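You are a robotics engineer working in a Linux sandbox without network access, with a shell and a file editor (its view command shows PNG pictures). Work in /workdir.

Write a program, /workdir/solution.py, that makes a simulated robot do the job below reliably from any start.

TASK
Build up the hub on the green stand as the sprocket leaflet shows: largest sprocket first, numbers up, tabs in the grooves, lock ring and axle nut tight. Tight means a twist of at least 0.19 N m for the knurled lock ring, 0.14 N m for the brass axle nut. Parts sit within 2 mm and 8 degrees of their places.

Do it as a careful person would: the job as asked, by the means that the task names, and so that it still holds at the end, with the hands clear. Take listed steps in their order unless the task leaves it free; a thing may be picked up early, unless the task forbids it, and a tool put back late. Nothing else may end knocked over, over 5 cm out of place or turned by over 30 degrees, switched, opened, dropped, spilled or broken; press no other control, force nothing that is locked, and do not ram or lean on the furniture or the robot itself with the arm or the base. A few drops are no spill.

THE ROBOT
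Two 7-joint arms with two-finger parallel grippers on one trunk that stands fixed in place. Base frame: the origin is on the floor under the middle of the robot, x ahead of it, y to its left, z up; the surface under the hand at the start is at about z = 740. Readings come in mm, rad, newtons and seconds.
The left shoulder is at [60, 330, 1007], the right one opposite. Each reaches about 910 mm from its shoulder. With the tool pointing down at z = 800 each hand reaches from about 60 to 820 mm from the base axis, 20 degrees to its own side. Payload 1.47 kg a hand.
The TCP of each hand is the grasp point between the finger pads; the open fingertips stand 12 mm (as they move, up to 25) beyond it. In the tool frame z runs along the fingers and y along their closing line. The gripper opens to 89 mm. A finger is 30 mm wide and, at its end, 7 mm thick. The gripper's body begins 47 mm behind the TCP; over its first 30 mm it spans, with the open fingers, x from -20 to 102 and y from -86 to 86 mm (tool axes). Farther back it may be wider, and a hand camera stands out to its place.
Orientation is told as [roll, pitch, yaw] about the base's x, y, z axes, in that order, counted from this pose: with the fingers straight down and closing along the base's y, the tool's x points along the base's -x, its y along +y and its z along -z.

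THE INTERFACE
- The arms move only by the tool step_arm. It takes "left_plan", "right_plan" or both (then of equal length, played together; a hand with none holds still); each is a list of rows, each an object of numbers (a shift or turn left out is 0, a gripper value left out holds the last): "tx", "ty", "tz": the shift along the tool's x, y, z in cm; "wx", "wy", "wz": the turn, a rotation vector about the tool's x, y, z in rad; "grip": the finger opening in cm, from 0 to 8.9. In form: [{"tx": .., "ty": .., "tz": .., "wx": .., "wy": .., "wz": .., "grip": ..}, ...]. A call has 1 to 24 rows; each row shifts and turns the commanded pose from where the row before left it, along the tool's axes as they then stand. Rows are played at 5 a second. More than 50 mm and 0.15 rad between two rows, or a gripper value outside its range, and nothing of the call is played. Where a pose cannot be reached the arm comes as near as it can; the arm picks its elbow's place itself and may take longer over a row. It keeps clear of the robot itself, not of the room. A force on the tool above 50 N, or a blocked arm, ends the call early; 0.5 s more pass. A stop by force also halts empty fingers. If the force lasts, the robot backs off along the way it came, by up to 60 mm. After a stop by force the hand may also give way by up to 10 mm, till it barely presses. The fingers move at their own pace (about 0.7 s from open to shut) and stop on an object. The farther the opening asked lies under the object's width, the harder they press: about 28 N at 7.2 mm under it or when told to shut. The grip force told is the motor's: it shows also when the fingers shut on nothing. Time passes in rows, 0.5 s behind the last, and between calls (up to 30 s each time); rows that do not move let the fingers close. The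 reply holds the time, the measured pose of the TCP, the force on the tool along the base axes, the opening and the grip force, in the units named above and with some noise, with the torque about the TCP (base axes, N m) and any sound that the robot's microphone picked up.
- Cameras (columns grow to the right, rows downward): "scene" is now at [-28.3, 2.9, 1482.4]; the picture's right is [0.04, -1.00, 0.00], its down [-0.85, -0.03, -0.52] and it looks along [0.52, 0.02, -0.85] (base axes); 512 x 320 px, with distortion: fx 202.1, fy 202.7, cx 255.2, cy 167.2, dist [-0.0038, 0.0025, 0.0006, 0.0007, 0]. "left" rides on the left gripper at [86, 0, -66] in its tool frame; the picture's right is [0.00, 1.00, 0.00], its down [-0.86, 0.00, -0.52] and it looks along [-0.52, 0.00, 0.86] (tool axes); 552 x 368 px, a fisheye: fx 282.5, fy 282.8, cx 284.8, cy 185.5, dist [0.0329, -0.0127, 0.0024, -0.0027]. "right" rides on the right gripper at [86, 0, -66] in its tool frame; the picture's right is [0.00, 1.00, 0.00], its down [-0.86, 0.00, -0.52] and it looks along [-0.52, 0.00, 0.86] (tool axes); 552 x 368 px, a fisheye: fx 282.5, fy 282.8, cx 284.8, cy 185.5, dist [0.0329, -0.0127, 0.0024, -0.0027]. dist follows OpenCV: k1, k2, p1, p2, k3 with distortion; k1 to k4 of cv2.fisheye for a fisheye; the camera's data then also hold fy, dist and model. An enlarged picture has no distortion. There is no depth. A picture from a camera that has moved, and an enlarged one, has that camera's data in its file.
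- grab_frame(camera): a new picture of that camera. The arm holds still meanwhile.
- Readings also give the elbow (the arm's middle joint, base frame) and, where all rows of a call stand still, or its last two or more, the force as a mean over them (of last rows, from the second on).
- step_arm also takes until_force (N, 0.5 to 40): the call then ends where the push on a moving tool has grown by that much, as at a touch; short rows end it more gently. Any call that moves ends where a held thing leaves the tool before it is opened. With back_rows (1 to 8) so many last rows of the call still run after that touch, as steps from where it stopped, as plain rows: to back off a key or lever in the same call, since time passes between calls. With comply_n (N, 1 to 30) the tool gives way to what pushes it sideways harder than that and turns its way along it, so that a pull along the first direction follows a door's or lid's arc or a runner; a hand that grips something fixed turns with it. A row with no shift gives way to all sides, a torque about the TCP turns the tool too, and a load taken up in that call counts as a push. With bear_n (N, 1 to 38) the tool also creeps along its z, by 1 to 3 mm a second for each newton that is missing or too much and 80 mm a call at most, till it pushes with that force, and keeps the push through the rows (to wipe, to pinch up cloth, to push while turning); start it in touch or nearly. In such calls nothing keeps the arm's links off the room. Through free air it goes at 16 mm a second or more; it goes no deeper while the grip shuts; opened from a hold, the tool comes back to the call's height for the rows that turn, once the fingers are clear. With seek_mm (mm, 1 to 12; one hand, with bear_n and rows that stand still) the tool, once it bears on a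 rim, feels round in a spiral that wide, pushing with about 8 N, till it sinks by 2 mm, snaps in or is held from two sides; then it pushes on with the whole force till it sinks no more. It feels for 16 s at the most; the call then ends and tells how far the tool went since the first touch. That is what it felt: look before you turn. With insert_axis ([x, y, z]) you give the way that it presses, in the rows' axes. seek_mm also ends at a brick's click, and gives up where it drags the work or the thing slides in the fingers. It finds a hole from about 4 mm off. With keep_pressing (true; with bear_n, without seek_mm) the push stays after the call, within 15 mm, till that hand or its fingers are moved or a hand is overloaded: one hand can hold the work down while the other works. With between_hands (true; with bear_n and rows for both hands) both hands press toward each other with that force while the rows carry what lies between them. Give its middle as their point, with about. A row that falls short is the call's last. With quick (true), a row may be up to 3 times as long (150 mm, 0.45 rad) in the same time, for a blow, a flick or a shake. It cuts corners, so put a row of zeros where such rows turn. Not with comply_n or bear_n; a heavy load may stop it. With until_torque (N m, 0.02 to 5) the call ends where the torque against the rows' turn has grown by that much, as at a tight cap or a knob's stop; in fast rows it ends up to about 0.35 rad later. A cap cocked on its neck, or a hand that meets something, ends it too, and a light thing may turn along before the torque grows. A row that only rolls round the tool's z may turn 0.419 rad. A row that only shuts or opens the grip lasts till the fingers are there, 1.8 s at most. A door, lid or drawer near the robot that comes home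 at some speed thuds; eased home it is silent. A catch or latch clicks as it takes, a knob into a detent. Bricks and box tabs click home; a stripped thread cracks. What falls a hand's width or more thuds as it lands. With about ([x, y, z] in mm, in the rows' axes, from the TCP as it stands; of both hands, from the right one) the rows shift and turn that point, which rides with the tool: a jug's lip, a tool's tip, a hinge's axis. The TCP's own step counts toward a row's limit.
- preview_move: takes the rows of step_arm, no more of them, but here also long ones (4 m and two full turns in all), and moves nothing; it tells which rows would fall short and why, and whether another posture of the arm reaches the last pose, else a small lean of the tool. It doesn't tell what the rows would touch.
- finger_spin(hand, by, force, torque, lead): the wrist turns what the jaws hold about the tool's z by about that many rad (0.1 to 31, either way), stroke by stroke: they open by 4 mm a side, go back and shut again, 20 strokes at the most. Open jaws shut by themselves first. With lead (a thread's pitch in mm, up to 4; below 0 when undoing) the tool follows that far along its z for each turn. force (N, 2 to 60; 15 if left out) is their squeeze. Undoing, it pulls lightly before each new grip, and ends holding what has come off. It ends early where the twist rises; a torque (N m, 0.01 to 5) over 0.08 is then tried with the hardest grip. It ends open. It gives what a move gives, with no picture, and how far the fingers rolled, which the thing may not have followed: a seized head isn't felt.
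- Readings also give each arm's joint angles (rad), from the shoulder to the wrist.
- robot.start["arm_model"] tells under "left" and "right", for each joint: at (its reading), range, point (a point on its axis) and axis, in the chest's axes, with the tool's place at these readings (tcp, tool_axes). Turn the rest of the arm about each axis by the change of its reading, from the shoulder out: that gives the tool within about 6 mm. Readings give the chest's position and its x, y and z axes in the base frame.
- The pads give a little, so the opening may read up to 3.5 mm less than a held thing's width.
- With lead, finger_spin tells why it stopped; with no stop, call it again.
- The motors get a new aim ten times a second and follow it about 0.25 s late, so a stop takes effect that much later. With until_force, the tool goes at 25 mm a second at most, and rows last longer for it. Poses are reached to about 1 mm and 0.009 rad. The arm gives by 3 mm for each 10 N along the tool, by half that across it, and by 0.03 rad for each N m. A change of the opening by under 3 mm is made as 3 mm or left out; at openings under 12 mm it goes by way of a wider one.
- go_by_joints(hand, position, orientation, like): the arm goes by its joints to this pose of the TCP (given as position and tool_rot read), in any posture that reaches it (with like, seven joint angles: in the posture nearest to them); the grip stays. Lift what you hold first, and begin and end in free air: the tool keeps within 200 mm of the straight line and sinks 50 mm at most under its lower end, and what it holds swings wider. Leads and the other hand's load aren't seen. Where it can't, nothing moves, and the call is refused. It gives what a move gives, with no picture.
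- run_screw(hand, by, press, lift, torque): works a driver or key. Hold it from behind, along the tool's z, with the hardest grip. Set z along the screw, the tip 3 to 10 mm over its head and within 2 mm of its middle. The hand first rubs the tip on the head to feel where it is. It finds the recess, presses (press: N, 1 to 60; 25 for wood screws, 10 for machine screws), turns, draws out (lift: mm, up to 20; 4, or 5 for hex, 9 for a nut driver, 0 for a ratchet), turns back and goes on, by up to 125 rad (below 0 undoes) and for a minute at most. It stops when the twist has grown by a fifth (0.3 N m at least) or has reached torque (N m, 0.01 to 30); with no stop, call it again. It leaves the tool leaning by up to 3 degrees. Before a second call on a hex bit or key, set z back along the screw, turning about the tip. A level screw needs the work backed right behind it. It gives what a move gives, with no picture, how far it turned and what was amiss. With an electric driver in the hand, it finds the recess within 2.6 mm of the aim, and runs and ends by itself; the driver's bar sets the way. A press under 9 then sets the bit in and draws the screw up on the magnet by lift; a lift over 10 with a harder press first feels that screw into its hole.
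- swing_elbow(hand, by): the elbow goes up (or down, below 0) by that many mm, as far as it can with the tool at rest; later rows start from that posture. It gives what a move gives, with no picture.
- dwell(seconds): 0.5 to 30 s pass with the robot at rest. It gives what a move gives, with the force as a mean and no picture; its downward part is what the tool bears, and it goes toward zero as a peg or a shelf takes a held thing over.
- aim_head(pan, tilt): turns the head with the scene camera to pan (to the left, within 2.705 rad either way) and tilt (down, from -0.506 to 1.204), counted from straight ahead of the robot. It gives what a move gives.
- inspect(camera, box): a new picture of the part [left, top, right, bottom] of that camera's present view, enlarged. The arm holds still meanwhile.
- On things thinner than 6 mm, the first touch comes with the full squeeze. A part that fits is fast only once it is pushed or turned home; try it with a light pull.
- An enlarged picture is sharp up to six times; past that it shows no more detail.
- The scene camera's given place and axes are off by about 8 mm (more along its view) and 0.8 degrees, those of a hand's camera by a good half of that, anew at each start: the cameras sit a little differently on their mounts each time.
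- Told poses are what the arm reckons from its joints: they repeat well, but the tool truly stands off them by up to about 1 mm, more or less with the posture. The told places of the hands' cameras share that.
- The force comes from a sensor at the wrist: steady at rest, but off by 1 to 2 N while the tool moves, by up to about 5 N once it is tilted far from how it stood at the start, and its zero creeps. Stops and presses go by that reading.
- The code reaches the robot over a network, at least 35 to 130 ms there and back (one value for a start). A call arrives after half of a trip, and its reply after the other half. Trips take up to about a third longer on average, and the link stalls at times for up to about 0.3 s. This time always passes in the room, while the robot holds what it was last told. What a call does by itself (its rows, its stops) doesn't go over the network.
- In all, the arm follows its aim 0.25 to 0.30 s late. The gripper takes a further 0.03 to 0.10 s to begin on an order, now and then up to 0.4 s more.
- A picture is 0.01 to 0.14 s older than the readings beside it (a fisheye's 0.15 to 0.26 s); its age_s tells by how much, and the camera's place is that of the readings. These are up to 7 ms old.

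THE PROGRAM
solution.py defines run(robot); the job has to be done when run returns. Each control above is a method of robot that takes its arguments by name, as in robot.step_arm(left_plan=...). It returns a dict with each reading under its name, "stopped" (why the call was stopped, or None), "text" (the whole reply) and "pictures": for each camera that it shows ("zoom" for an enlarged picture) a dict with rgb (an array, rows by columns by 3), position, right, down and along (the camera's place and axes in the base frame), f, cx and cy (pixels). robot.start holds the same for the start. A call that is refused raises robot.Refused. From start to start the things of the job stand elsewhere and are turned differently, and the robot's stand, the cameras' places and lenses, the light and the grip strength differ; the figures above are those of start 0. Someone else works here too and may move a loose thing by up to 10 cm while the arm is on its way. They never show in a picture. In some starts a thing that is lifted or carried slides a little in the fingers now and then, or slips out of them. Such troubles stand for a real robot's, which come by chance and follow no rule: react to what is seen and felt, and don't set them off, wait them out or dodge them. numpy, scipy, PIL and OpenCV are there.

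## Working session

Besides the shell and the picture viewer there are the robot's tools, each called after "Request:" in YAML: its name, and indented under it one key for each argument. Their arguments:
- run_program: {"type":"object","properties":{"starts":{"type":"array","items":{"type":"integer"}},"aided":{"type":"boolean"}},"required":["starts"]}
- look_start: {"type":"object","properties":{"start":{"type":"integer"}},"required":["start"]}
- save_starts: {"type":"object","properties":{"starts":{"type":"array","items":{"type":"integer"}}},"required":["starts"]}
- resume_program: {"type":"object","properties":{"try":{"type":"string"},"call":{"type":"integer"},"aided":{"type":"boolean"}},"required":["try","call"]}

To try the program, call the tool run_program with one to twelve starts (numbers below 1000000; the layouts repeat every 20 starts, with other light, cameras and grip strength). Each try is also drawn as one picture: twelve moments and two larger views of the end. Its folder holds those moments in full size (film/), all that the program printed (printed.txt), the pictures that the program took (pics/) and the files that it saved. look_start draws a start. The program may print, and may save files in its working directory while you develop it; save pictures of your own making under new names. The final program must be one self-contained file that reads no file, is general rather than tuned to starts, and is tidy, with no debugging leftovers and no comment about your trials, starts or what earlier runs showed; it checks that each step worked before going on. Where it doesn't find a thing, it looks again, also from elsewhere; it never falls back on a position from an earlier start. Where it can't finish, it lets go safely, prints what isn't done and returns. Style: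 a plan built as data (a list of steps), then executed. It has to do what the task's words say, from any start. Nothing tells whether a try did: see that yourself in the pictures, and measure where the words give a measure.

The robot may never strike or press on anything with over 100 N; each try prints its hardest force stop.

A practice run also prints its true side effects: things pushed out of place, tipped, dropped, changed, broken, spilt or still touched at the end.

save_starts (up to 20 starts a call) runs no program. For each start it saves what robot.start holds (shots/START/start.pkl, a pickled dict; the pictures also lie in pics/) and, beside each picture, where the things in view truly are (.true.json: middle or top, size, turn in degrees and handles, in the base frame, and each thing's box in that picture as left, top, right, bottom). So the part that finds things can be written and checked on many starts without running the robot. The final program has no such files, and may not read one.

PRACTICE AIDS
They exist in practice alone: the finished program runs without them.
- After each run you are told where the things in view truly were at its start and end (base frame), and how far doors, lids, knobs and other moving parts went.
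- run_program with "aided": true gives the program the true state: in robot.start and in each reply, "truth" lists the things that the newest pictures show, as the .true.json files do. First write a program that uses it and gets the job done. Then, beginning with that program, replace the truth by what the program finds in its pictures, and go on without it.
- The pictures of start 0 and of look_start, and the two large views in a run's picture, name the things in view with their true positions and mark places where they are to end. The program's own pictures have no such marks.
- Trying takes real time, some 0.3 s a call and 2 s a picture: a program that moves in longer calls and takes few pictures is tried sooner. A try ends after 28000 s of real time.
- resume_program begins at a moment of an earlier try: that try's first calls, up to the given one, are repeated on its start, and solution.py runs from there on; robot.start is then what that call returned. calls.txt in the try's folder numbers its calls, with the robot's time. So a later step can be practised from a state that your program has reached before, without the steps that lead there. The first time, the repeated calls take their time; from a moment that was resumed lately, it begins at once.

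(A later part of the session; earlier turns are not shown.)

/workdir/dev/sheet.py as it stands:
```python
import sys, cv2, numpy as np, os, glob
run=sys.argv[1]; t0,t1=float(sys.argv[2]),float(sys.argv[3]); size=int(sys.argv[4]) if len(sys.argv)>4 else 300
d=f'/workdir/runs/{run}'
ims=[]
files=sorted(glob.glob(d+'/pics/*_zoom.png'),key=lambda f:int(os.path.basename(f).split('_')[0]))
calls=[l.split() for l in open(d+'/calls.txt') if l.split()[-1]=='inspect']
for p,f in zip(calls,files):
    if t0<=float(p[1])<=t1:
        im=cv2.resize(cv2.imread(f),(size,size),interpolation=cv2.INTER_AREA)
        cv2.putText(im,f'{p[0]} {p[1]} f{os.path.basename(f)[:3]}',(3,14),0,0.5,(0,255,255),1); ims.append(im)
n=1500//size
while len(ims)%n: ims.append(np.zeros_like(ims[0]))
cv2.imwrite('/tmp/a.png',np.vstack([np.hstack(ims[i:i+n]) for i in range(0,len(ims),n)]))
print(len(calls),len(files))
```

Request:
run_program:
  starts: [403,410,414,416,418,419]

```text
start 403: the program ran to its end; ended at 1255 s after 685 calls; force stops 0; side effects: none; picture: runs/045_start403/film.png
truly, at the start (base frame, mm): spoke guard middle [568.0, 270.0, 762.0], turned -90.0 degrees; twenty-eight-tooth sprocket middle [572.0, 120.0, 762.0], turned -90.0 degrees; spacer ring middle [352.0, 181.0, 760.0], turned -90.0 degrees; twenty-four-tooth sprocket middle [575.0, -340.0, 762.0], turned -90.0 degrees; spacer ring middle [358.0, 111.0, 760.0], turned -90.0 degrees; twenty-one-tooth sprocket middle [410.0, 265.0, 762.0], turned -90.0 degrees; spacer ring middle [358.0, 41.0, 760.0], turned -90.0 degrees; nineteen-tooth sprocket middle [585.0, -210.0, 762.0], turned -90.0 degrees; spacer ring middle [358.0, -123.0, 760.0], turned -90.0 degrees; seventeen-tooth sprocket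 middle [445.0, 139.0, 762.0], turned -90.0 degrees; spacer ring middle [365.0, -190.0, 760.0], turned -90.0 degrees; fifteen-tooth sprocket middle [485.0, -191.0, 762.0], turned -90.0 degrees; spacer ring middle [368.0, -258.0, 760.0], turned -90.0 degrees; thirteen-tooth sprocket middle [362.0, -41.0, 762.0], turned -90.0 degrees; spacer ring middle [380.0, -326.0, 760.0], turned -90.0 degrees; twelve-tooth sprocket middle [468.0, -286.0, 762.0], turned -90.0 degrees
truly, at the end (base frame, mm): spoke guard middle [485.0, -40.0, 838.0], turned -90.0 degrees; twenty-eight-tooth sprocket middle [485.0, -40.0, 840.0], turned -90.0 degrees; spacer ring middle [485.0, -41.0, 842.0], turned -90.0 degrees; twenty-four-tooth sprocket middle [485.0, -40.0, 845.0], turned -90.0 degrees; spacer ring middle [485.0, -40.0, 847.0], turned -90.0 degrees; twenty-one-tooth sprocket middle [485.0, -40.0, 850.0], turned -90.0 degrees; spacer ring middle [485.0, -40.0, 852.0], turned -106.0 degrees; nineteen-tooth sprocket middle [485.0, -40.0, 855.0], turned -90.0 degrees; spacer ring middle [485.0, -40.0, 857.0], turned -90.0 degrees; seventeen-tooth sprocket middle [485.0, -41.0, 859.0], turned -90.0 degrees; spacer ring middle [485.0, -40.0, 862.0], turned -90.0 degrees; fifteen-tooth sprocket middle [485.0, -41.0, 864.0], turned -91.0 degrees; spacer ring middle [485.0, -40.0, 867.0], turned -91.0 degrees; thirteen-tooth sprocket middle [485.0, -41.0, 869.0], turned -90.0 degrees; spacer ring middle [485.0, -40.0, 872.0], turned -91.0 degrees; twelve-tooth sprocket middle [560.0, -169.0, 750.0], turned -80.0 degrees
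trying again: the part slipped out of the left hand
trying again: the part slipped out of the right hand
trying again: the fingers did not close on the 12-tooth sprocket as they should
trying again: the right arm did not get there: it fell short
trying again: the fingers did not close on the 12-tooth sprocket as they should
trying again: the fingers did not close on the 12-tooth sprocket as they should
trying again: the part slipped out of the right hand
trying again: the part slipped out of the right hand
trying again: the part slipped out of the right hand
trying again: the fingers did not close on the 12-tooth sprocket as they should
trying again: the fingers did not close on the 12-tooth sprocket as they should
trying again: the 12-tooth sprocket slipped out
trying again: the part slipped out of the right hand
trying again: the fingers did not close on the 12-tooth sprocket as they should
giving up: the 12-tooth sprocket did not get home
not fitted: 12-tooth sprocket, lock ring, sleeve, axle nut

start 410: the program ran to its end; ended at 1179 s after 546 calls; force stops 0; side effects: none; picture: runs/045_start410/film.png
truly, at the start (base frame, mm): spoke guard middle [468.0, 270.0, 762.0], turned -90.0 degrees; twenty-eight-tooth sprocket middle [472.0, 120.0, 762.0], turned -90.0 degrees; spacer ring middle [252.0, 181.0, 760.0], turned -90.0 degrees; twenty-four-tooth sprocket middle [475.0, -340.0, 762.0], turned -90.0 degrees; spacer ring middle [258.0, 111.0, 760.0], turned -90.0 degrees; twenty-one-tooth sprocket middle [310.0, 265.0, 762.0], turned -90.0 degrees; spacer ring middle [258.0, 41.0, 760.0], turned -90.0 degrees; nineteen-tooth sprocket middle [485.0, -210.0, 762.0], turned -90.0 degrees; spacer ring middle [258.0, -123.0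, 760.0], turned -90.0 degrees; seventeen-tooth sprocket middle [345.0, 139.0, 762.0], turned -90.0 degrees; spacer ring middle [265.0, -191.0, 760.0], turned -90.0 degrees; fifteen-tooth sprocket middle [385.0, -191.0, 762.0], turned -90.0 degrees; spacer ring middle [268.0, -259.0, 760.0], turned -90.0 degrees; thirteen-tooth sprocket middle [262.0, -41.0, 762.0], turned -90.0 degrees; spacer ring middle [280.0, -327.0, 760.0], turned -90.0 degrees; twelve-tooth sprocket middle [368.0, -286.0, 762.0], turned -90.0 degrees
truly, at the end (base frame, mm): spoke guard middle [385.0, -40.0, 838.0], turned -90.0 degrees; twenty-eight-tooth sprocket middle [385.0, -40.0, 840.0], turned -90.0 degrees; spacer ring middle [385.0, -41.0, 842.0], turned -90.0 degrees; twenty-four-tooth sprocket middle [385.0, -40.0, 845.0], turned -90.0 degrees; spacer ring middle [385.0, -40.0, 847.0], turned -90.0 degrees; twenty-one-tooth sprocket middle [385.0, -40.0, 850.0], turned -90.0 degrees; spacer ring middle [385.0, -40.0, 852.0], turned -90.0 degrees; nineteen-tooth sprocket middle [385.0, -40.0, 855.0], turned -90.0 degrees; spacer ring middle [385.0, -40.0, 857.0], turned -90.0 degrees; seventeen-tooth sprocket middle [385.0, -41.0, 859.0], turned -90.0 degrees; spacer ring middle [385.0, -41.0, 862.0], turned -90.0 degrees; fifteen-tooth sprocket middle [385.0, -41.0, 864.0], turned -90.0 degrees; spacer ring middle [385.0, -41.0, 867.0], turned -90.0 degrees; thirteen-tooth sprocket middle [385.0, -41.0, 869.0], turned -90.0 degrees; spacer ring middle [385.0, -41.0, 872.0], turned -90.0 degrees; twelve-tooth sprocket middle [385.0, -41.0, 874.0], turned -90.0 degrees
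the hub is built up, with the lock ring and the axle nut tight

start 414: the program ran to its end; ended at 1382 s after 642 calls; force stops 0; side effects: none; picture: runs/045_start414/film.png
truly, at the start (base frame, mm): spoke guard middle [468.0, 320.0, 762.0], turned -90.0 degrees; twenty-eight-tooth sprocket middle [472.0, 170.0, 762.0], turned -90.0 degrees; spacer ring middle [252.0, 231.0, 760.0], turned -90.0 degrees; twenty-four-tooth sprocket middle [475.0, -290.0, 762.0], turned -90.0 degrees; spacer ring middle [258.0, 161.0, 760.0], turned -90.0 degrees; twenty-one-tooth sprocket middle [310.0, 315.0, 762.0], turned -90.0 degrees; spacer ring middle [258.0, 91.0, 760.0], turned -90.0 degrees; nineteen-tooth sprocket middle [485.0, -160.0, 762.0], turned -90.0 degrees; spacer ring middle [258.0, -73.0, 760.0], turned -90.0 degrees; seventeen-tooth sprocket middle [345.0, 189.0, 762.0], turned -90.0 degrees; spacer ring middle [265.0, -141.0, 760.0], turned -90.0 degrees; fifteen-tooth sprocket middle [385.0, -141.0, 762.0], turned -90.0 degrees; spacer ring middle [268.0, -209.0, 760.0], turned -90.0 degrees; thirteen-tooth sprocket middle [262.0, 9.0, 762.0], turned -90.0 degrees; spacer ring middle [280.0, -277.0, 760.0], turned -90.0 degrees; twelve-tooth sprocket middle [368.0, -236.0, 762.0], turned -90.0 degrees
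truly, at the end (base frame, mm): spoke guard middle [385.0, 10.0, 838.0], turned -90.0 degrees; twenty-eight-tooth sprocket middle [385.0, 10.0, 840.0], turned -90.0 degrees; spacer ring middle [385.0, 9.0, 842.0], turned -90.0 degrees; twenty-four-tooth sprocket middle [385.0, 10.0, 845.0], turned -90.0 degrees; spacer ring middle [385.0, 9.0, 847.0], turned -90.0 degrees; twenty-one-tooth sprocket middle [385.0, 10.0, 850.0], turned -90.0 degrees; spacer ring middle [385.0, 9.0, 852.0], turned -90.0 degrees; nineteen-tooth sprocket middle [385.0, 10.0, 855.0], turned -90.0 degrees; spacer ring middle [385.0, 9.0, 857.0], turned -90.0 degrees; seventeen-tooth sprocket middle [385.0, 9.0, 859.0], turned -90.0 degrees; spacer ring middle [385.0, 9.0, 862.0], turned -90.0 degrees; fifteen-tooth sprocket middle [385.0, 9.0, 864.0], turned -90.0 degrees; spacer ring middle [385.0, 9.0, 867.0], turned -90.0 degrees; thirteen-tooth sprocket middle [385.0, 9.0, 869.0], turned -90.0 degrees; twelve-tooth sprocket middle [385.0, 9.0, 874.0], turned -90.0 degrees; axle sleeve middle [385.0, 10.0, 891.0], turned 109.0 degrees
the hub is built up, with the lock ring and the axle nut tight

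start 416: the program ran to its end; ended at 1182 s after 530 calls; force stops 0; side effects: none; picture: runs/045_start416/film.png
truly, at the start (base frame, mm): spoke guard middle [518.0, 270.0, 762.0], turned -90.0 degrees; twenty-eight-tooth sprocket middle [522.0, 120.0, 762.0], turned -90.0 degrees; spacer ring middle [302.0, 181.0, 760.0], turned -90.0 degrees; twenty-four-tooth sprocket middle [525.0, -340.0, 762.0], turned -90.0 degrees; spacer ring middle [308.0, 111.0, 760.0], turned -90.0 degrees; twenty-one-tooth sprocket middle [360.0, 265.0, 762.0], turned -90.0 degrees; spacer ring middle [308.0, 41.0, 760.0], turned -90.0 degrees; nineteen-tooth sprocket middle [535.0, -210.0, 762.0], turned -90.0 degrees; spacer ring middle [308.0, -123.0, 760.0], turned -90.0 degrees; seventeen-tooth sprocket middle [395.0, 139.0, 762.0], turned -90.0 degrees; spacer ring middle [315.0, -191.0, 760.0], turned -90.0 degrees; fifteen-tooth sprocket middle [435.0, -191.0, 762.0], turned -90.0 degrees; spacer ring middle [318.0, -259.0, 760.0], turned -90.0 degrees; thirteen-tooth sprocket middle [312.0, -41.0, 762.0], turned -90.0 degrees; spacer ring middle [330.0, -327.0, 760.0], turned -90.0 degrees; twelve-tooth sprocket middle [418.0, -286.0, 762.0], turned -90.0 degrees
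truly, at the end (base frame, mm): spoke guard middle [435.0, -40.0, 838.0], turned -90.0 degrees; twenty-eight-tooth sprocket middle [435.0, -40.0, 840.0], turned -90.0 degrees; spacer ring middle [435.0, -41.0, 842.0], turned -90.0 degrees; twenty-four-tooth sprocket middle [435.0, -40.0, 845.0], turned -90.0 degrees; spacer ring middle [435.0, -40.0, 847.0], turned -90.0 degrees; twenty-one-tooth sprocket middle [435.0, -40.0, 850.0], turned -89.0 degrees; spacer ring middle [435.0, -41.0, 852.0], turned -90.0 degrees; nineteen-tooth sprocket middle [435.0, -40.0, 855.0], turned -89.0 degrees; spacer ring middle [435.0, -41.0, 857.0], turned -90.0 degrees; seventeen-tooth sprocket middle [435.0, -41.0, 859.0], turned -90.0 degrees; spacer ring middle [435.0, -41.0, 862.0], turned -90.0 degrees; fifteen-tooth sprocket middle [435.0, -41.0, 864.0], turned -90.0 degrees; spacer ring middle [435.0, -41.0, 867.0], turned -90.0 degrees; thirteen-tooth sprocket middle [435.0, -41.0, 869.0], turned -90.0 degrees; spacer ring middle [435.0, -41.0, 872.0], turned -90.0 degrees; twelve-tooth sprocket middle [435.0, -41.0, 874.0], turned -90.0 degrees
the hub is built up, with the lock ring and the axle nut tight

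start 418: the program ran to its end; ended at 1508 s after 698 calls; force stops 0; side effects: none; picture: runs/045_start418/film.png
truly, at the start (base frame, mm): spoke guard middle [518.0, 270.0, 762.0], turned -90.0 degrees; twenty-eight-tooth sprocket middle [522.0, 120.0, 762.0], turned -90.0 degrees; spacer ring middle [302.0, 181.0, 760.0], turned -90.0 degrees; twenty-four-tooth sprocket middle [525.0, -340.0, 762.0], turned -90.0 degrees; spacer ring middle [308.0, 111.0, 760.0], turned -90.0 degrees; twenty-one-tooth sprocket middle [360.0, 265.0, 762.0], turned -90.0 degrees; spacer ring middle [308.0, 41.0, 760.0], turned -90.0 degrees; nineteen-tooth sprocket middle [535.0, -210.0, 762.0], turned -90.0 degrees; spacer ring middle [308.0, -123.0, 760.0], turned -90.0 degrees; seventeen-tooth sprocket middle [395.0, 139.0, 762.0], turned -90.0 degrees; spacer ring middle [315.0, -191.0, 760.0], turned -90.0 degrees; fifteen-tooth sprocket middle [435.0, -191.0, 762.0], turned -90.0 degrees; spacer ring middle [318.0, -259.0, 760.0], turned -90.0 degrees; thirteen-tooth sprocket middle [312.0, -41.0, 762.0], turned -90.0 degrees; spacer ring middle [330.0, -327.0, 760.0], turned -90.0 degrees; twelve-tooth sprocket middle [418.0, -286.0, 762.0], turned -90.0 degrees
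truly, at the end (base frame, mm): spoke guard middle [435.0, -40.0, 838.0], turned -90.0 degrees; twenty-eight-tooth sprocket middle [435.0, -40.0, 840.0], turned -90.0 degrees; spacer ring middle [435.0, -41.0, 842.0], turned -90.0 degrees; twenty-four-tooth sprocket middle [435.0, -40.0, 845.0], turned -91.0 degrees; spacer ring middle [435.0, -41.0, 847.0], turned -90.0 degrees; twenty-one-tooth sprocket middle [435.0, -40.0, 850.0], turned -90.0 degrees; spacer ring middle [435.0, -41.0, 852.0], turned -90.0 degrees; nineteen-tooth sprocket middle [435.0, -40.0, 855.0], turned -90.0 degrees; spacer ring middle [435.0, -41.0, 857.0], turned -90.0 degrees; seventeen-tooth sprocket middle [435.0, -41.0, 859.0], turned -90.0 degrees; spacer ring middle [435.0, -40.0, 862.0], turned -91.0 degrees; fifteen-tooth sprocket middle [435.0, -41.0, 864.0], turned -90.0 degrees; spacer ring middle [435.0, -41.0, 867.0], turned -90.0 degrees; thirteen-tooth sprocket middle [435.0, -41.0, 869.0], turned -91.0 degrees; spacer ring middle [435.0, -41.0, 872.0], turned -91.0 degrees; twelve-tooth sprocket middle [435.0, -41.0, 874.0], turned -90.0 degrees
trying again: the 15-tooth sprocket is not seen in the fingers
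trying again: the spacer ring does not go onto the hub
trying again: the spacer ring does not go onto the hub
the hub is built up, with the lock ring and the axle nut tight

start 419: the program ran to its end; ended at 1159 s after 543 calls; force stops 0; side effects: none; picture: runs/045_start419/film.png
truly, at the start (base frame, mm): spoke guard middle [618.0, 270.0, 762.0], turned -90.0 degrees; twenty-eight-tooth sprocket middle [622.0, 120.0, 762.0], turned -90.0 degrees; spacer ring middle [402.0, 182.0, 760.0], turned -90.0 degrees; twenty-four-tooth sprocket middle [625.0, -340.0, 762.0], turned -90.0 degrees; spacer ring middle [408.0, 112.0, 760.0], turned -90.0 degrees; twenty-one-tooth sprocket middle [460.0, 265.0, 762.0], turned -90.0 degrees; spacer ring middle [408.0, 42.0, 760.0], turned -90.0 degrees; nineteen-tooth sprocket middle [635.0, -210.0, 762.0], turned -90.0 degrees; spacer ring middle [408.0, -122.0, 760.0], turned -90.0 degrees; seventeen-tooth sprocket middle [495.0, 139.0, 762.0], turned -90.0 degrees; spacer ring middle [415.0, -190.0, 760.0], turned -90.0 degrees; fifteen-tooth sprocket middle [535.0, -191.0, 762.0], turned -90.0 degrees; spacer ring middle [418.0, -258.0, 760.0], turned -90.0 degrees; thirteen-tooth sprocket middle [412.0, -41.0, 762.0], turned -90.0 degrees; spacer ring middle [430.0, -326.0, 760.0], turned -90.0 degrees; twelve-tooth sprocket middle [518.0, -286.0, 762.0], turned -90.0 degrees
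truly, at the end (base frame, mm): spoke guard middle [535.0, -39.0, 838.0], turned -91.0 degrees; twenty-eight-tooth sprocket middle [535.0, -40.0, 840.0], turned -91.0 degrees; spacer ring middle [535.0, -40.0, 842.0], turned -90.0 degrees; twenty-four-tooth sprocket middle [535.0, -40.0, 845.0], turned -90.0 degrees; spacer ring middle [535.0, -41.0, 847.0], turned -90.0 degrees; twenty-one-tooth sprocket middle [535.0, -40.0, 850.0], turned -90.0 degrees; spacer ring middle [535.0, -40.0, 852.0], turned -91.0 degrees; nineteen-tooth sprocket middle [535.0, -40.0, 855.0], turned -90.0 degrees; spacer ring middle [535.0, -40.0, 857.0], turned -90.0 degrees; seventeen-tooth sprocket middle [535.0, -41.0, 859.0], turned -90.0 degrees; spacer ring middle [535.0, -40.0, 862.0], turned -92.0 degrees; fifteen-tooth sprocket middle [535.0, -41.0, 864.0], turned -90.0 degrees; spacer ring middle [535.0, -40.0, 867.0], turned -89.0 degrees; thirteen-tooth sprocket middle [535.0, -40.0, 869.0], turned -89.0 degrees; spacer ring middle [535.0, -40.0, 872.0], turned -91.0 degrees; twelve-tooth sprocket middle [535.0, -40.0, 874.0], turned -90.0 degrees
trying again: the part slipped out of the right hand
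the hub is built up, with the lock ring and the axle nut tight
```

```bash
cd /workdir; awk '$4=="inspect" && $2>800' runs/045_start403/calls.txt | awk '{printf "%s:%s ",$1,$2}'; python3 dev/sheet.py 045_start403 830 1260 187; cat dev/t12.py; cat dev/keys.py | head -60
```

```text
458:801.4 461:811.0 464:821.6 467:824.5 471:833.7 484:863.5 487:874.0 490:877.3 494:884.2 503:903.8 506:906.8 510:914.7 519:934.3 522:937.6 526:944.9 537:964.3 540:968.0 544:974.7 555:994.6 558:997.9 562:1004.6 574:1022.5 577:1033.8 580:1040.0 583:1043.6 599:1084.4 604:1093.5 608:1100.6 617:1121.7 620:1124.4 624:1131.4 633:1152.2 636:1154.7 640:1161.4 650:1182.4 653:1185.1 657:1192.7 670:1214.2 673:1228.2 677:1235.5 143 143

def subplan(kinds):
    full, plan, height = build_plan(), [], SHOULDER
    for kind in kinds:
        step = [s for s in full if s.kind is kind][0]; full.remove(step)
        plan.append(step)
    return plan + full

def lay(job, x, y):
    hold = job.hold; lying = hold.arm.aim * hold.part
    goal = level(job.bench([x, y, BOARD + hold.kind.height]), lying.yaw)
    tools = [goal * turn_ * hold.part.inv for turn_ in yawed([0, .5, -.5, 1, -1, 2, -2, 3])]
    job.put_down([t for t in tools if hold.arm.reaches(t) and job.room(job.swept(t, hold.grasp), [0, 0], 0) > 2])

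def run(robot):
    K = {k.corners: k for k in SPROCKETS}; L = layout(robot); t0 = _time.time()
    kinds = [K[15], K[13]] if L % 2 else [K[12], SPACER]
    job = Job(robot, subplan(kinds)); job.prepare()
    rng = np.random.default_rng(L)
    for kind, spot in zip(kinds, [(112, -45), (15, 106)]):
        job.take(kind); lay(job, *spot)
        base = list(kind.low_grasps); w = base[0].width; n = len(base)
        s = job.find(kind); pose = s.pose; note('LAID', pose.p - job.hub.p, pose.tilt)
        if pose.tilt > 0.06 or pose.p[2] > 756: continue
        for rep in range(3):
          for pitch in (0.14, 0.22, 0.32):
            for extra in (0, 2.5, 5):
                if _time.time() - t0 > 20 * 60: return
                kind.low_grasps[:] = [corner_grasp(yaw, pitch, w, 4) for yaw in spins(n, math.pi / 2 + math.pi / n)]
                if rep + extra == 0 and pitch == 0.14: arm, grasp, _ = job.choose_grasp(kind, pose, 0); first = arm.heading(pose * grasp.tool)
                grasp = min(kind.low_grasps, key=lambda g: abs(arm.heading(pose * g.tool) - first))
                job.travel(arm, job.way_in(pose * grasp.tool, grasp, CLOSE), opening=grasp.opening)
                v = arm.look(pose.p, kind.radius + 16)
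                pose, sup = fit_part(v, kind, level(pose.p, pose.yaw).at_height(s.pose.p[2]), 12); pose = level(pose.p, pose.yaw)
                if sup < 0.5 or abs(pose.p[2] - s.pose.p[2]) > 3:
                    note('LOST', sup, pose.p); job.sightings.insert(0, Sighting(kind, pose, 1.0)); s = job.find(kind); pose = s.pose
                    if pose.tilt > 0.06: return
                    continue
                grasp = min(kind.low_grasps, key=lambda g: angle_between(pose * g.tool, arm.aim))
                arm.move(job.way_in(pose * grasp.tool, grasp, 8))
                arm.feel(pose * grasp.tool + -2 * UP, 2.5, step=1.5); top = arm.aim
                if extra: rows, arm.aim = arm.rows_through([top + -extra * UP], 2); arm.play(rows + [{}, {}])
                z0 = arm.pose.p[2]
                out = [arm.pose([-15, 0, fingertip(arm.opening)])[2] - pose.p[2], arm.reading("wrist_force")[2]]
                arm.grip(grasp.width - 8)
                out += [arm.opening - grasp.width, arm.pose.p[2] - z0, arm.reading("wrist_force")[2]]
                arm.aim = Pose(arm.pose.p, top.R)
                rows, arm.aim = arm.rows_through([top + 12 * UP], 4); st = arm.play(rows + [{}] * 4)
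                out += [arm.opening - grasp.width, float(arm.reading("finger_force"))]
                note('EXP', kind.name[:2], pitch, extra, 'OK' if out[-1] > 12 else 'NO', np.array(out))
                arm.aim = Pose(arm.pose.p, top.R)
                arm.feel(top + 1.5 * UP, 3); arm.grip(grasp.opening); arm.aim = Pose(arm.pose.p, top.R)
        kind.low_grasps[:] = base; arm.move(arm.aim + 60 * UP)

KEYS = {0: (447.8, 223.9, 1018.0), 1: (406.3, 495.5, 1102.2), 2: (393.2, 244.8, 1120.9), 3: (354.5, 167.2, 1119.5), 4: (388.4, 251.5, 1077.9), 5: (516.9, 86.9, 1046.3), 6: (376.9, 106.5, 1071.3), 7: (422.5, 189.4, 1082.1), 8: (477.8, 347.6, 1046.2), 9: (328.7, 212.7, 1123.8), 10: (441.7, 138.4, 1031.3), 11: (455.0, 215.2, 1050.7), 12: (448.8, 112.3, 1026.9), 13: (393.7, 243.3, 1084.5), 14: (425.0, 316.3, 1048.6), 15: (425.8, 181.5, 1027.5), 16: (343.7, 187.4, 1123.6), 17: (425.3, 182.3, 1036.4), 18: (372.7, 118.4, 1073.1), 19: (429.1, 171.4, 1030.2)}
def layout(robot): return min(KEYS, key=lambda s: math.dist(KEYS[s], robot.start["left_position"]))
```

View /tmp/a.png

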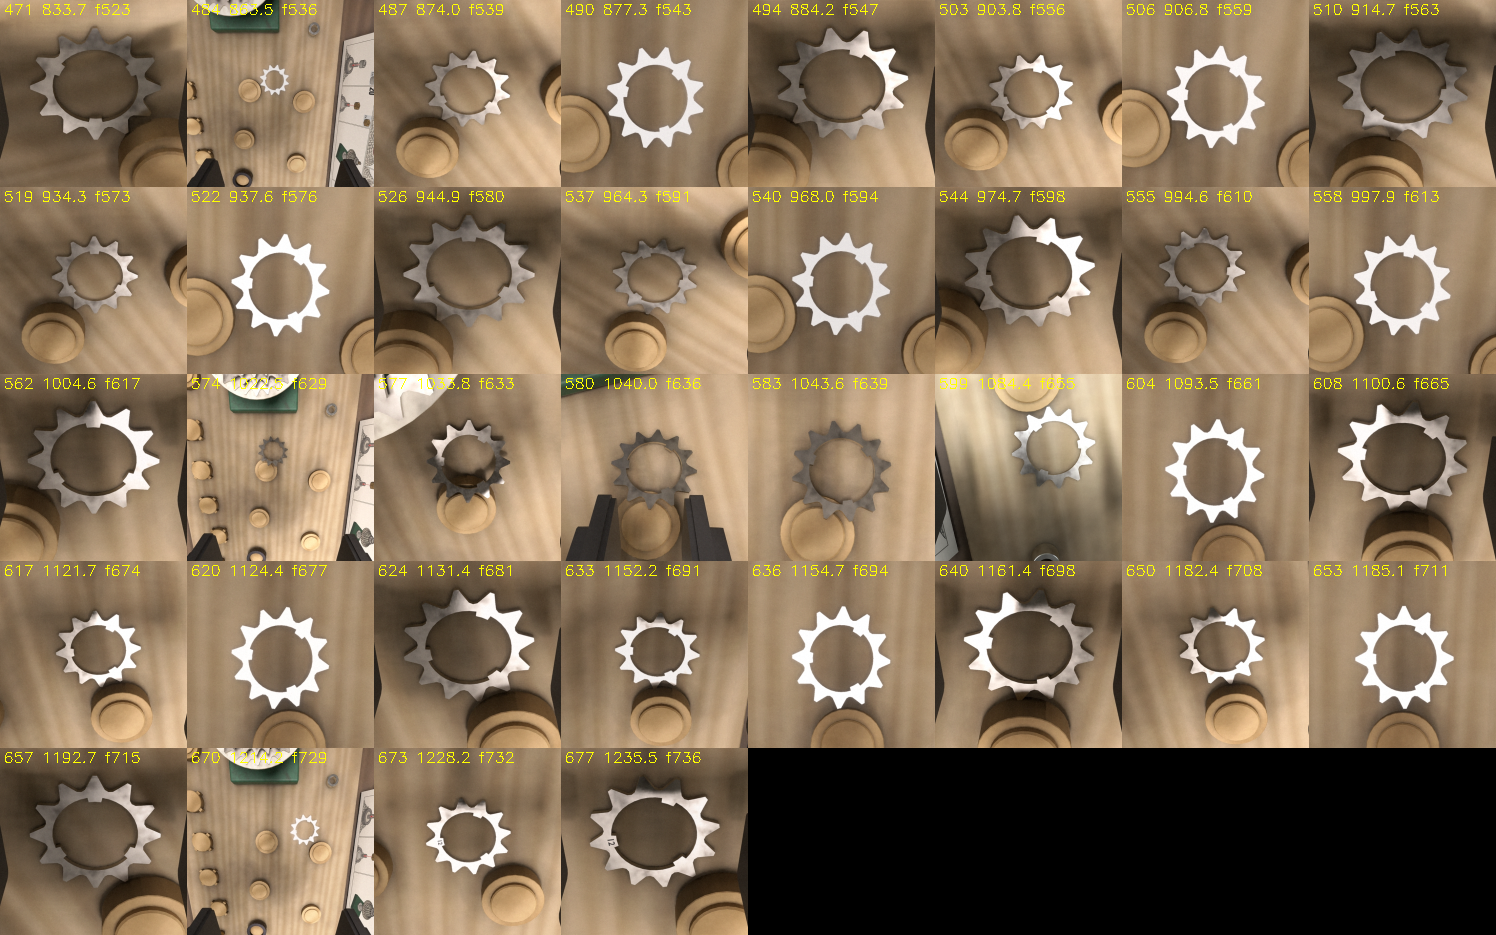

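```bash
cd /workdir; grep -l EXP runs/*/log.txt; for f in $(grep -l EXP runs/*/log.txt); do echo $f; grep "EXP\|LAID\|LOST" $f | cut -c1-110; done | head -150
```

```text
runs/035_start3/log.txt
runs/035_start5/log.txt
runs/036_start0/log.txt
runs/036_start3/log.txt
runs/037_start0/log.txt
runs/037_start1/log.txt
runs/037_start5/log.txt
runs/037_start7/log.txt
runs/037_start9/log.txt
runs/038_start5/log.txt
runs/038_start7/log.txt
runs/038_start9/log.txt
runs/041_start5/log.txt
runs/042_start2/log.txt
runs/042_start3/log.txt
runs/035_start3/log.txt
   * EXP 0 [0.3] [ 0.   0.  -0.2  1.9  3.7  2.1 -0.9  0.1] None
   * EXP 2 [0.3] [ 1.01  5.6   0.4   3.41  3.2   0.9  -0.2   0.1 ] None
runs/035_start5/log.txt
   * EXP 0 [0.3] [ 0.16  0.5  -0.2   0.16  0.4   0.3  -0.2   0.  ] None
   * EXP 2 [0.3] [-2.4  0.9  0.3 -0.7  3.4  1.  -0.2  0.1] None
   * EXP 5 [0.3] [-3.15  4.4  -0.5  -0.35  6.1  11.1  -0.5   0.8 ] stopped in row 2 (right hand): the held thi
   * EXP 2 [-2.8, 0.3] [-1.39  1.8   0.3  -0.49  3.3   1.2  -0.5   0.2 ] None
   * EXP 2 [2] [-1.63  1.5  -0.5   0.07  5.3  16.1  -0.5  16.2 ] None
   * EXP 5 [2] [-3.27  6.2  -0.5  -0.67  9.3  16.   -0.5  15.9 ] None
   * EXP 7 [8] [-3.29  9.1  -0.5  -0.89 13.5  26.6  -0.5  26.5 ] None
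   * EXP 9 [2] [-2.47 14.2  -0.5  -0.97 18.6  15.7  -0.5  15.1 ] None
runs/036_start0/log.txt
   * EXP 0.78 0 [8] [-1.93  0.8  -7.16  1.1   5.3   0.2  -7.66  0.1 ] 9.98 0.0 0.1 None
   * EXP 0.78 0 [2] [-2.25  0.5  -2.36  1.    0.8   0.1  -2.36  0.  ] 10.0 0.0 0.18 None
   * EXP 0.55 0 [8] [-2.12  0.4  -8.26  3.8   1.4   0.5  -8.26  0.  ] 9.39 0.01 0.14 None
   * EXP 0.55 0 [2] [-2.48  0.2  -5.56  3.1   5.2   3.1  -2.36  0.  ] 9.34 0.0 0.15 None
   * EXP 0.35 0 [8] [-2.29  0.4   0.34  1.1   2.4  27.3   0.34 27.4 ] 9.43 0.01 0.86 None
   * EXP 0.35 0 [2] [-2.25  2.5   0.34  1.78  8.4  17.4   0.34 17.8 ] 7.7 0.0 0.84 None
   * EXP 0.55 2 [8] [-1.96  5.1  -5.56  2.19 12.6   4.1  -8.26  0.1 ] 10.03 0.0 0.21 stopped in row 1 (left ha
   * EXP 0 7 [2] [-2.7  14.4  -1.86  2.8   3.3   0.3  -1.86  0.1 ] 9.36 0.0 0.15 None
runs/036_start3/log.txt
   * EXP 0.78 0 [8] [-1.67  0.6  -2.9   2.5   4.7  17.7  -2.9  17.6 ] 7.05 0.01 0.87 None
   * EXP 0.78 0 [2] [-1.73  2.4   8.    0.17  2.5   0.9  -2.2   0.2 ] 7.86 0.01 0.22 stopped in row 1 (left ha
   * EXP 0.55 0 [8] [-0.83 -0.1  -2.9   2.69  5.5  18.8  -7.8   0.  ] 4.19 0.03 0.36 stopped in row 4 (left ha
   * EXP 0.55 0 [2] [-1.98  0.3  -2.9   2.49  1.    4.8  -2.9   4.4 ] 8.28 0.0 0.89 None
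   * EXP 0.35 0 [8] [-2.36  0.2   0.4   1.73 10.3  27.5   0.4  27.3 ] 7.7 0.0 0.9 None
   * EXP 0.35 0 [2] [-1.56  0.8  -0.9   3.42  4.6   1.8  -1.5   0.  ] 10.09 0.01 0.11 None
   * EXP 0.55 2 [8] [-1.82  4.4  -1.2   2.92 11.3  24.   -7.8   0.  ] 8.58 0.0 0.12 stopped in row 4 (left han
   * EXP 0 7 [2] [-1.69 17.    2.4   1.5  22.7  11.9  -1.2   0.6 ] 10.12 0.0 0.17 stopped in row 6 (left hand)
runs/037_start0/log.txt
   * EXP 12 0.1 0 [-1.88  0.6   0.34  1.19  3.4  27.4   0.34 27.4 ] 9.41 0.0 0.81 None
   * EXP 12 0.18 0 [-2.14  0.7   0.34  1.2   4.5  27.1   0.34 27.1 ] 8.96 0.01 0.82 None
   * EXP 12 0.26 0 [-2.3   1.7   0.34  1.88  2.9  22.9   0.34 22.7 ] 8.14 0.01 0.86 None
   * EXP 12 0.34 0 [-2.3   1.9   0.34  1.64  6.7  28.    0.34 27.1 ] 8.46 0.01 0.89 None
   * EXP 12 0.42 0 [-1.9   0.5  -7.16  3.2   6.6   1.5  -7.96  0.1 ] 9.67 0.01 0.23 None
   * EXP 12 0.1 0 [-2.19  2.9  -7.96  4.52  2.2   0.1  -7.96  0.  ] 10.04 0.02 0.16 None
   * EXP 12 0.18 0 [-1.75  0.4   0.34  1.    5.2  27.3   0.34 27.7 ] 10.07 0.0 0.84 None
   * EXP 12 0.26 0 [-1.79  3.    0.34  2.04 10.1  27.7   0.34 27.  ] 8.33 0.01 0.86 None
   * EXP 12 0.34 0 [-2.41  0.4   0.34  1.1   3.4  27.2   0.34 27.7 ] 8.48 0.0 0.85 None
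   * EXP 12 0.42 0 [-2.21  2.9  -7.96  4.89  0.3   0.   -7.96  0.  ] 9.81 0.01 0.24 None
   * EXP 12 0.18 3 [-2.23  0.6  -7.66  3.69  1.9   0.   -7.66  0.1 ] 8.83 0.0 0.18 None
   * EXP 12 0.26 3 [-3.01  0.6  -7.16  3.6   8.3   3.   -8.76  0.1 ] 8.95 0.01 0.22 None
   * EXP 12 0.34 3 [-0.97  0.9  -8.26  4.1   2.7   0.   -8.26  0.  ] 9.89 0.0 0.25 None
   * EXP 12 0.26 -3 [-1.82  0.6  -7.16  3.2  15.5   4.9  -7.66  0.  ] 8.6 0.02 0.27 stopped in row 1 (left han
runs/037_start1/log.txt
   * EXP 19 0.1 0 [-1.99  0.1   0.22  0.14  0.2  27.6   0.22 27.4 ] 11.59 0.21 0.89 None
   * EXP 19 0.18 0 [-1.82  0.    0.22  0.2   0.4  27.    0.22 27.8 ] 11.3 0.21 0.9 None
   * EXP 19 0.26 0 [-1.36 -0.3   0.22  0.54  0.   28.1   0.22 27.3 ] 10.4 0.2 0.89 None
   * EXP 19 0.34 0 [-1.8   0.3   0.22  0.17  0.3  27.7   0.22 27.2 ] 11.41 0.21 0.86 None
   * EXP 19 0.42 0 [-1.91  0.1  -8.18  3.07  2.3   0.   -8.18  0.  ] 9.1 0.21 0.21 None
   * EXP 19 0.1 0 [-1.47 -0.1   0.22  0.55  0.1  27.    0.22 27.9 ] 10.0 0.14 0.9 None
   * EXP 19 0.18 0 [-2.24  0.1   0.22 -0.05  0.4  27.7   0.22 27.8 ] 11.85 0.14 0.91 None
   * EXP 19 0.26 0 [-2.07  0.2   0.22  0.21  0.5  27.5   0.22 27.5 ] 11.14 0.14 0.9 None
   * EXP 19 0.34 0 [-2.48  0.5   0.22  1.01  3.2  27.3   0.22 27.8 ] 9.85 0.13 0.85 None
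   * EXP 19 0.42 0 [-1.86  0.2   0.22  0.27  1.   26.9   0.22 27.8 ] 11.03 0.14 0.82 None
   * EXP 19 0.18 3 [-1.22  0.2   0.22  0.74  3.2  27.6   0.22 27.3 ] 10.03 0.13 0.9 None
   * EXP 19 0.26 3 [-2.19  0.3   0.22  0.45  0.6  27.8   0.22 27.7 ] 10.52 0.14 0.89 None
   * EXP 19 0.34 3 [-1.24  0.2   0.22  0.85  2.9  27.7   0.22 27.4 ] 10.27 0.13 0.86 None
   * EXP 19 0.26 -3 [-1.24  0.3   0.22  0.45  0.2  27.4   0.22 27.5 ] 10.98 0.14 0.89 None
runs/037_start5/log.txt
   * EXP 15 0.1 0 [-2.35  0.1  -2.19  0.43  0.6  16.5  -2.19 16.2 ] 10.88 0.25 0.86 None
   * EXP 15 0.18 0 [-2.13  0.3   0.11  0.49  0.5  27.5   0.11 27.4 ] 11.89 0.31 0.88 None
   * EXP 15 0.26 0 [-2.14 -0.1   0.61  0.16  0.   27.6   0.61 27.8 ] 11.21 0.31 0.87 None
   * EXP 15 0.34 0 [-2.15  0.1   0.11  0.21  0.1  27.4   0.11 27.2 ] 11.73 0.31 0.88 None
   * EXP 15 0.42 0 [-2.39  0.1   0.11 -0.06  0.4  26.9   0.11 27.1 ] 12.11 0.31 0.83 None
   * EXP 15 0.1 0 [-1.96  0.1  -1.29  0.4   0.1  20.9  -1.29 21.5 ] 11.64 0.31 0.89 None
   * EXP 15 0.18 0 [-2.42 -0.1   0.11 -0.15 -0.4  27.6   0.11 27.2 ] 11.39 0.3 0.87 None
   * EXP 15 0.26 0 [-2.59  0.    0.11 -0.15  0.   27.5   0.11 27.6 ] 12.31 0.3 0.88 None
   * EXP 15 0.34 0 [-1.92  0.    0.61  0.25 -0.1  27.7   0.61 27.4 ] 11.33 0.3 0.88 None
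   * EXP 15 0.42 0 [-2.47  0.2   0.61  0.01  0.4  27.1   0.61 27.4 ] 11.16 0.3 0.83 None
   * EXP 15 0.18 3 [-1.16  0.2   0.61  0.37  0.5  27.4   0.61 27.  ] 11.14 0.3 0.89 None
   * EXP 15 0.26 3 [-1.38  0.2  -7.79  0.32  0.7   0.2  -7.79  0.1 ] 9.17 0.28 0.2 None
   * EXP 15 0.34 3 [-1.49 -0.2  -7.79  0.18  0.4   0.4  -7.79  0.1 ] 9.21 0.29 0.21 None
   * EXP 15 0.26 -3 [-2.36 -0.1  -7.79  0.65  0.3   0.1  -7.79  0.1 ] 8.33 0.24 0.34 None
runs/037_start7/log.txt
   * EXP 17 0.1 0 [-1.64  0.8   0.5   2.52  4.5  26.8   0.5  26.8 ] 6.9 0.01 0.92 None
   * EXP 17 0.18 0 [-1.54  0.8   0.5   3.02  2.9  27.4   0.5  26.4 ] 7.64 0.03 0.42 None
   * EXP 17 0.26 0 [-1.13  0.5   0.5   1.8   4.3  27.8   0.5  27.2 ] 8.89 0.01 0.92 None
   * EXP 17 0.34 0 [ -1.92   1.   -10.2    5.7    2.7    0.5   -7.1    0.  ] 7.89 0.03 0.27 None
   * EXP 17 0.42 0 [-1.7  0.2  0.5  4.9  0.7  1.3 -8.3  0. ] 7.61 0.01 0.29 None
   * EXP 17 0.1 0 [-2.51  0.2   0.5   1.63  3.9  27.4   0.5  27.2 ] 7.7 0.01 0.92 None
   * EXP 17 0.18 0 [-1.89  0.4   0.5   2.09  4.8  27.9   0.5  27.4 ] 6.93 0.01 0.93 None
   * EXP 17 0.26 0 [-1.98 -0.2   0.5   2.08  6.   27.3   0.5  27.3 ] 6.98 0.01 0.93 None
   * EXP 17 0.34 0 [ -1.66   1.9  -10.9    6.38   2.     0.3   -8.3    0.  ] 6.64 0.01 0.34 None
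   * EXP 17 0.42 0 [-1.87  0.7  -7.1   5.09  1.7   0.6  -7.5   0.2 ] 7.01 0.01 0.26 None
   * EXP 17 0.18 3 [-2.47  0.5  -9.4   4.67  9.7   5.8  -8.7   0.1 ] 7.78 0.01 0.22 stopped in row 5 (left han
   * EXP 17 0.26 3 [-1.82  1.6  -2.2   3.5   8.6  16.5  -8.7   0.3 ] 6.64 0.01 0.31 stopped in row 3 (left han
   * EXP 17 0.34 3 [-1.51  0.5  -8.7   4.5   9.8   7.8  -8.3   0.  ] 7.74 0.0 0.31 stopped in row 5 (left hand
   * EXP 17 0.26 -3 [-1.71  1.1  -2.6   3.38  5.4  16.4  -2.6  16.2 ] 7.02 0.03 0.43 None
runs/037_start9/log.txt
   * EXP 21 0.1 0 [-3.08 -0.6   0.15  0.32 -0.5  25.1   0.15 25.6 ] 10.8 0.16 0.92 None
   * EXP 21 0.18 0 [-2.93 -0.7   0.15  0.41 -0.1  25.    0.15 25.6 ] 10.9 0.16 0.9 None
   * EXP 21 0.26 0 [-3.58 -0.3   0.15 -0.23 -0.3  25.2   0.15 25.4 ] 11.83 0.16 0.91 None
   * EXP 21 0.34 0 [-3.1  -0.7   0.15  0.4  -0.3  25.4   0.15 26.  ] 11.02 0.16 0.9 None
   * EXP 21 0.42 0 [-3.39 -0.9   0.15  0.21 -0.6  25.3   0.15 25.6 ] 11.25 0.16 0.9 None
   * EXP 21 0.1 0 [-3.01 -0.5   0.15  0.31 -0.3  25.6   0.15 25.5 ] 10.89 0.16 0.92 None
   * EXP 21 0.18 0 [-2.68 -0.7   0.15  0.17  0.2  25.7   0.15 25.6 ] 10.86 0.15 0.9 None
   * EXP 21 0.26 0 [-3.36 -0.7   0.15  0.04 -0.3  25.6   0.15 25.4 ] 11.24 0.16 0.9 None
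   * EXP 21 0.34 0 [-3.41 -0.4   0.15 -0.   -0.4  25.7   0.15 25.6 ] 11.54 0.17 0.9 None
   * EXP 21 0.42 0 [-3.07 -0.8   0.15 -0.53  0.6  25.5   0.15 25.4 ] 11.71 0.15 0.9 None
   * EXP 21 0.18 3 [-3.56 -0.7   0.15  0.33 -0.6  25.3   0.15 25.4 ] 10.68 0.16 0.9 None
   * EXP 21 0.26 3 [-4.25 -1.4   0.15 -0.39 -0.9  25.    0.15 25.6 ] 12.18 0.17 0.9 None
   * EXP 21 0.34 3 [-4.03 -1.1   0.15 -0.17 -0.8  25.2   0.15 25.4 ] 11.84 0.17 0.9 None
   * EXP 21 0.26 -3 [-2.7  -0.6   0.15  0.12 -0.7  25.3   0.15 25.4 ] 11.19 0.16 0.91 None
runs/038_start5/log.txt
   * EXP 24 0.22 3 [ 0.27 -2.73  0.7  -0.5   1.62  3.8  26.7  -7.8   0.2 ] 10.16 0.25 0.2 stopped in row 4 (ri
   * EXP 24 0.3 1.5 [ 0.28 -3.09  0.2  -0.5   1.15  2.5  27.1  -0.5  27.2 ] 9.42 0.27 0.86 None
   * EXP 24 0.3 3 [ 0.28 -3.54  0.1  -0.5   0.77  3.   27.6  -0.5  27.6 ] 10.41 0.27 0.86 None
   * EXP 24 0.38 0 [ 0.28 -3.01  0.1  -0.5   0.61  2.6  26.9  -0.5  27.5 ] 10.35 0.27 0.87 None
   * EXP 24 0.38 2 [ 0.27 -2.81  0.3  -0.5   0.54  0.4  27.4  -0.5  27.6 ] 10.32 0.27 0.87 None
   * EXP 24 0.55 0 [ 0.27 -2.97  0.9  -0.5   0.14  1.2  26.4  -0.5  27.6 ] 11.44 0.27 0.9 None
   * EXP 24 0.78 0 [ 0.26 -3.28  1.1  -0.5   0.04  1.   27.2  -0.5  27.3 ] 11.42 0.27 0.85 None
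   * EXP 24 0.22 4.5 [  0.27  -2.49   0.   -10.3    3.51   1.3    0.3   -7.5    0.1 ] 6.92 0.25 0.25 None
   * EXP 24 0.3 0 [ 0.3  -3.02  0.2  -0.5   1.2   3.2  27.6  -0.5  27.8 ] 8.84 0.3 0.87 None
   * EXP 24 0.22 3 [ 0.3  -1.65  2.   -0.5   2.15  4.6  26.7  -8.1   0.  ] 9.33 0.3 0.2 stopped in row 4 (righ
   * EXP 24 0.3 1.5 [ 0.29 -2.41  0.8  -0.5   1.73  4.6  26.9  -0.5  26.3 ] 8.16 0.29 0.9 None
   * EXP 24 0.55 0 [ 0.29 -3.48  0.5  -0.5  -0.23  0.8  28.1  -0.5  27.6 ] 11.9 0.29 0.92 None
   * EXP 24 0.78 0 [ 0.29 -3.85  0.1  -0.5   0.31  0.3  27.5  -0.5  27.4 ] 11.14 0.28 0.84 None
runs/038_start7/log.txt
   * EXP 28 0.22 3 [ 0.24 -2.11 -0.2  -0.6   1.12  2.3  24.8  -7.9   0.  ] 8.54 0.25 0.31 stopped in row 3 (ri
   * EXP 28 0.3 1.5 [ 0.22 -2.62 -0.3  -0.6   0.95  2.4  27.1  -0.6  27.1 ] 9.37 0.23 0.9 None
   * EXP 28 0.3 3 [ 0.23 -2.77  0.   -0.6   0.62  2.3  27.7  -0.6  27.4 ] 9.76 0.22 0.88 None
   * EXP 28 0.38 0 [ 0.23 -3.17  0.3  -0.6   1.02  2.7  27.4  -0.6  27.  ] 9.64 0.22 0.87 None
   * EXP 28 0.38 2 [ 0.22 -2.22  0.1  -0.6   0.43 -0.1  27.2  -0.6  27.8 ] 11.2 0.22 0.87 None
   * EXP 28 0.55 0 [ 0.22 -2.66 -0.4  -0.6   0.35 -0.2  27.6  -0.6  27.5 ] 11.16 0.22 0.88 None
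   * EXP 28 0.78 0 [ 0.23 -3.58 -0.1  -0.6  -0.05  0.   27.3  -0.6  27.1 ] 11.54 0.23 0.86 None
   * EXP 28 0.22 4.5 [ 0.22 -1.91  1.6  -8.2   3.51  1.6   0.1  -8.2   0.1 ] 9.04 0.21 0.26 None
   * EXP 28 0.3 0 [ 0.22 -2.9   0.5  -0.6   1.8   4.5  27.1  -0.6  26.7 ] 8.58 0.21 0.89 None
   * EXP 28 0.22 3 [  0.21  -1.66   0.7   -0.6    1.1    3.    24.5  -10.1    0.1 ] 8.3 0.25 0.3 stopped in ro
   * EXP 28 0.3 1.5 [ 0.22 -2.63  0.5  -0.6   0.85  2.4  27.2  -0.6  27.3 ] 9.84 0.21 0.89 None
   * EXP 28 0.55 0 [ 0.21 -2.84  0.2  -0.6   0.22  0.2  27.3  -0.6  27.4 ] 11.4 0.21 0.9 None
   * EXP 28 0.78 0 [ 0.21 -3.58 -0.2  -0.6  -0.43  0.   27.7  -0.6  27.8 ] 11.68 0.19 0.78 None
runs/038_start9/log.txt
   * EXP 6 0.22 3 [ 0.23 -2.11  0.4   0.4   0.85  3.   25.2   0.4  25.1 ] 9.08 0.23 0.87 None
   * EXP 6 0.3 1.5 [ 0.23 -1.99  0.2   0.4   0.58  0.   25.4   0.4  25.3 ] 10.7 0.23 0.87 None
   * EXP 6 0.3 3 [ 0.23 -2.06  0.1   0.4   0.22  0.1  25.7   0.4  25.4 ] 11.68 0.23 0.86 None
   * EXP 6 0.38 0 [ 0.23 -2.11 -0.1   0.4   0.68  0.2  26.    0.4  25.7 ] 10.7 0.23 0.87 None
   * EXP 6 0.38 2 [ 0.23 -2.51  0.1   0.4  -0.05  0.1  25.8   0.4  26.  ] 12.39 0.24 0.87 None
   * EXP 6 0.55 0 [ 0.23 -2.65 -0.4   0.4   0.22 -0.2  25.6   0.4  24.9 ] 10.88 0.23 0.85 None
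   * EXP 6 0.78 0 [ 0.23 -3.09 -0.3   0.4  -0.07 -0.4  25.6   0.4  25.7 ] 12.11 0.23 0.83 None
   * EXP 6 0.22 4.5 [ 0.23 -2.04  0.    0.4   0.64  2.5  25.    0.4  25.1 ] 10.11 0.23 0.87 None
   * EXP 6 0.3 0 [ 0.23 -2.89  0.    0.4   1.03  2.6  25.    0.4  25.6 ] 9.87 0.23 0.88 None
   * EXP 6 0.22 3 [ 0.23 -2.16 -0.3   0.4   1.06  2.2  25.8   0.4  25.6 ] 10.1 0.23 0.86 None
   * EXP 6 0.3 1.5 [ 0.23 -2.76 -0.4   0.4   0.35  0.3  25.2   0.4  25.1 ] 10.79 0.23 0.86 None
   * EXP 6 0.55 0 [ 0.24 -3.18 -0.5   0.4  -0.37 -0.5  25.7   0.4  25.4 ] 12.16 0.24 0.84 None
   * EXP 6 0.78 0 [ 0.24 -2.28 -1.1   0.4   0.37 -0.6  25.8   0.4  25.9 ] 10.94 0.24 0.83 None
runs/041_start5/log.txt
   * LOST 0.3 [ 455.2  -401.24  759.81]
   * LOST 0.28 [ 455.25 -401.5   759.15]
```

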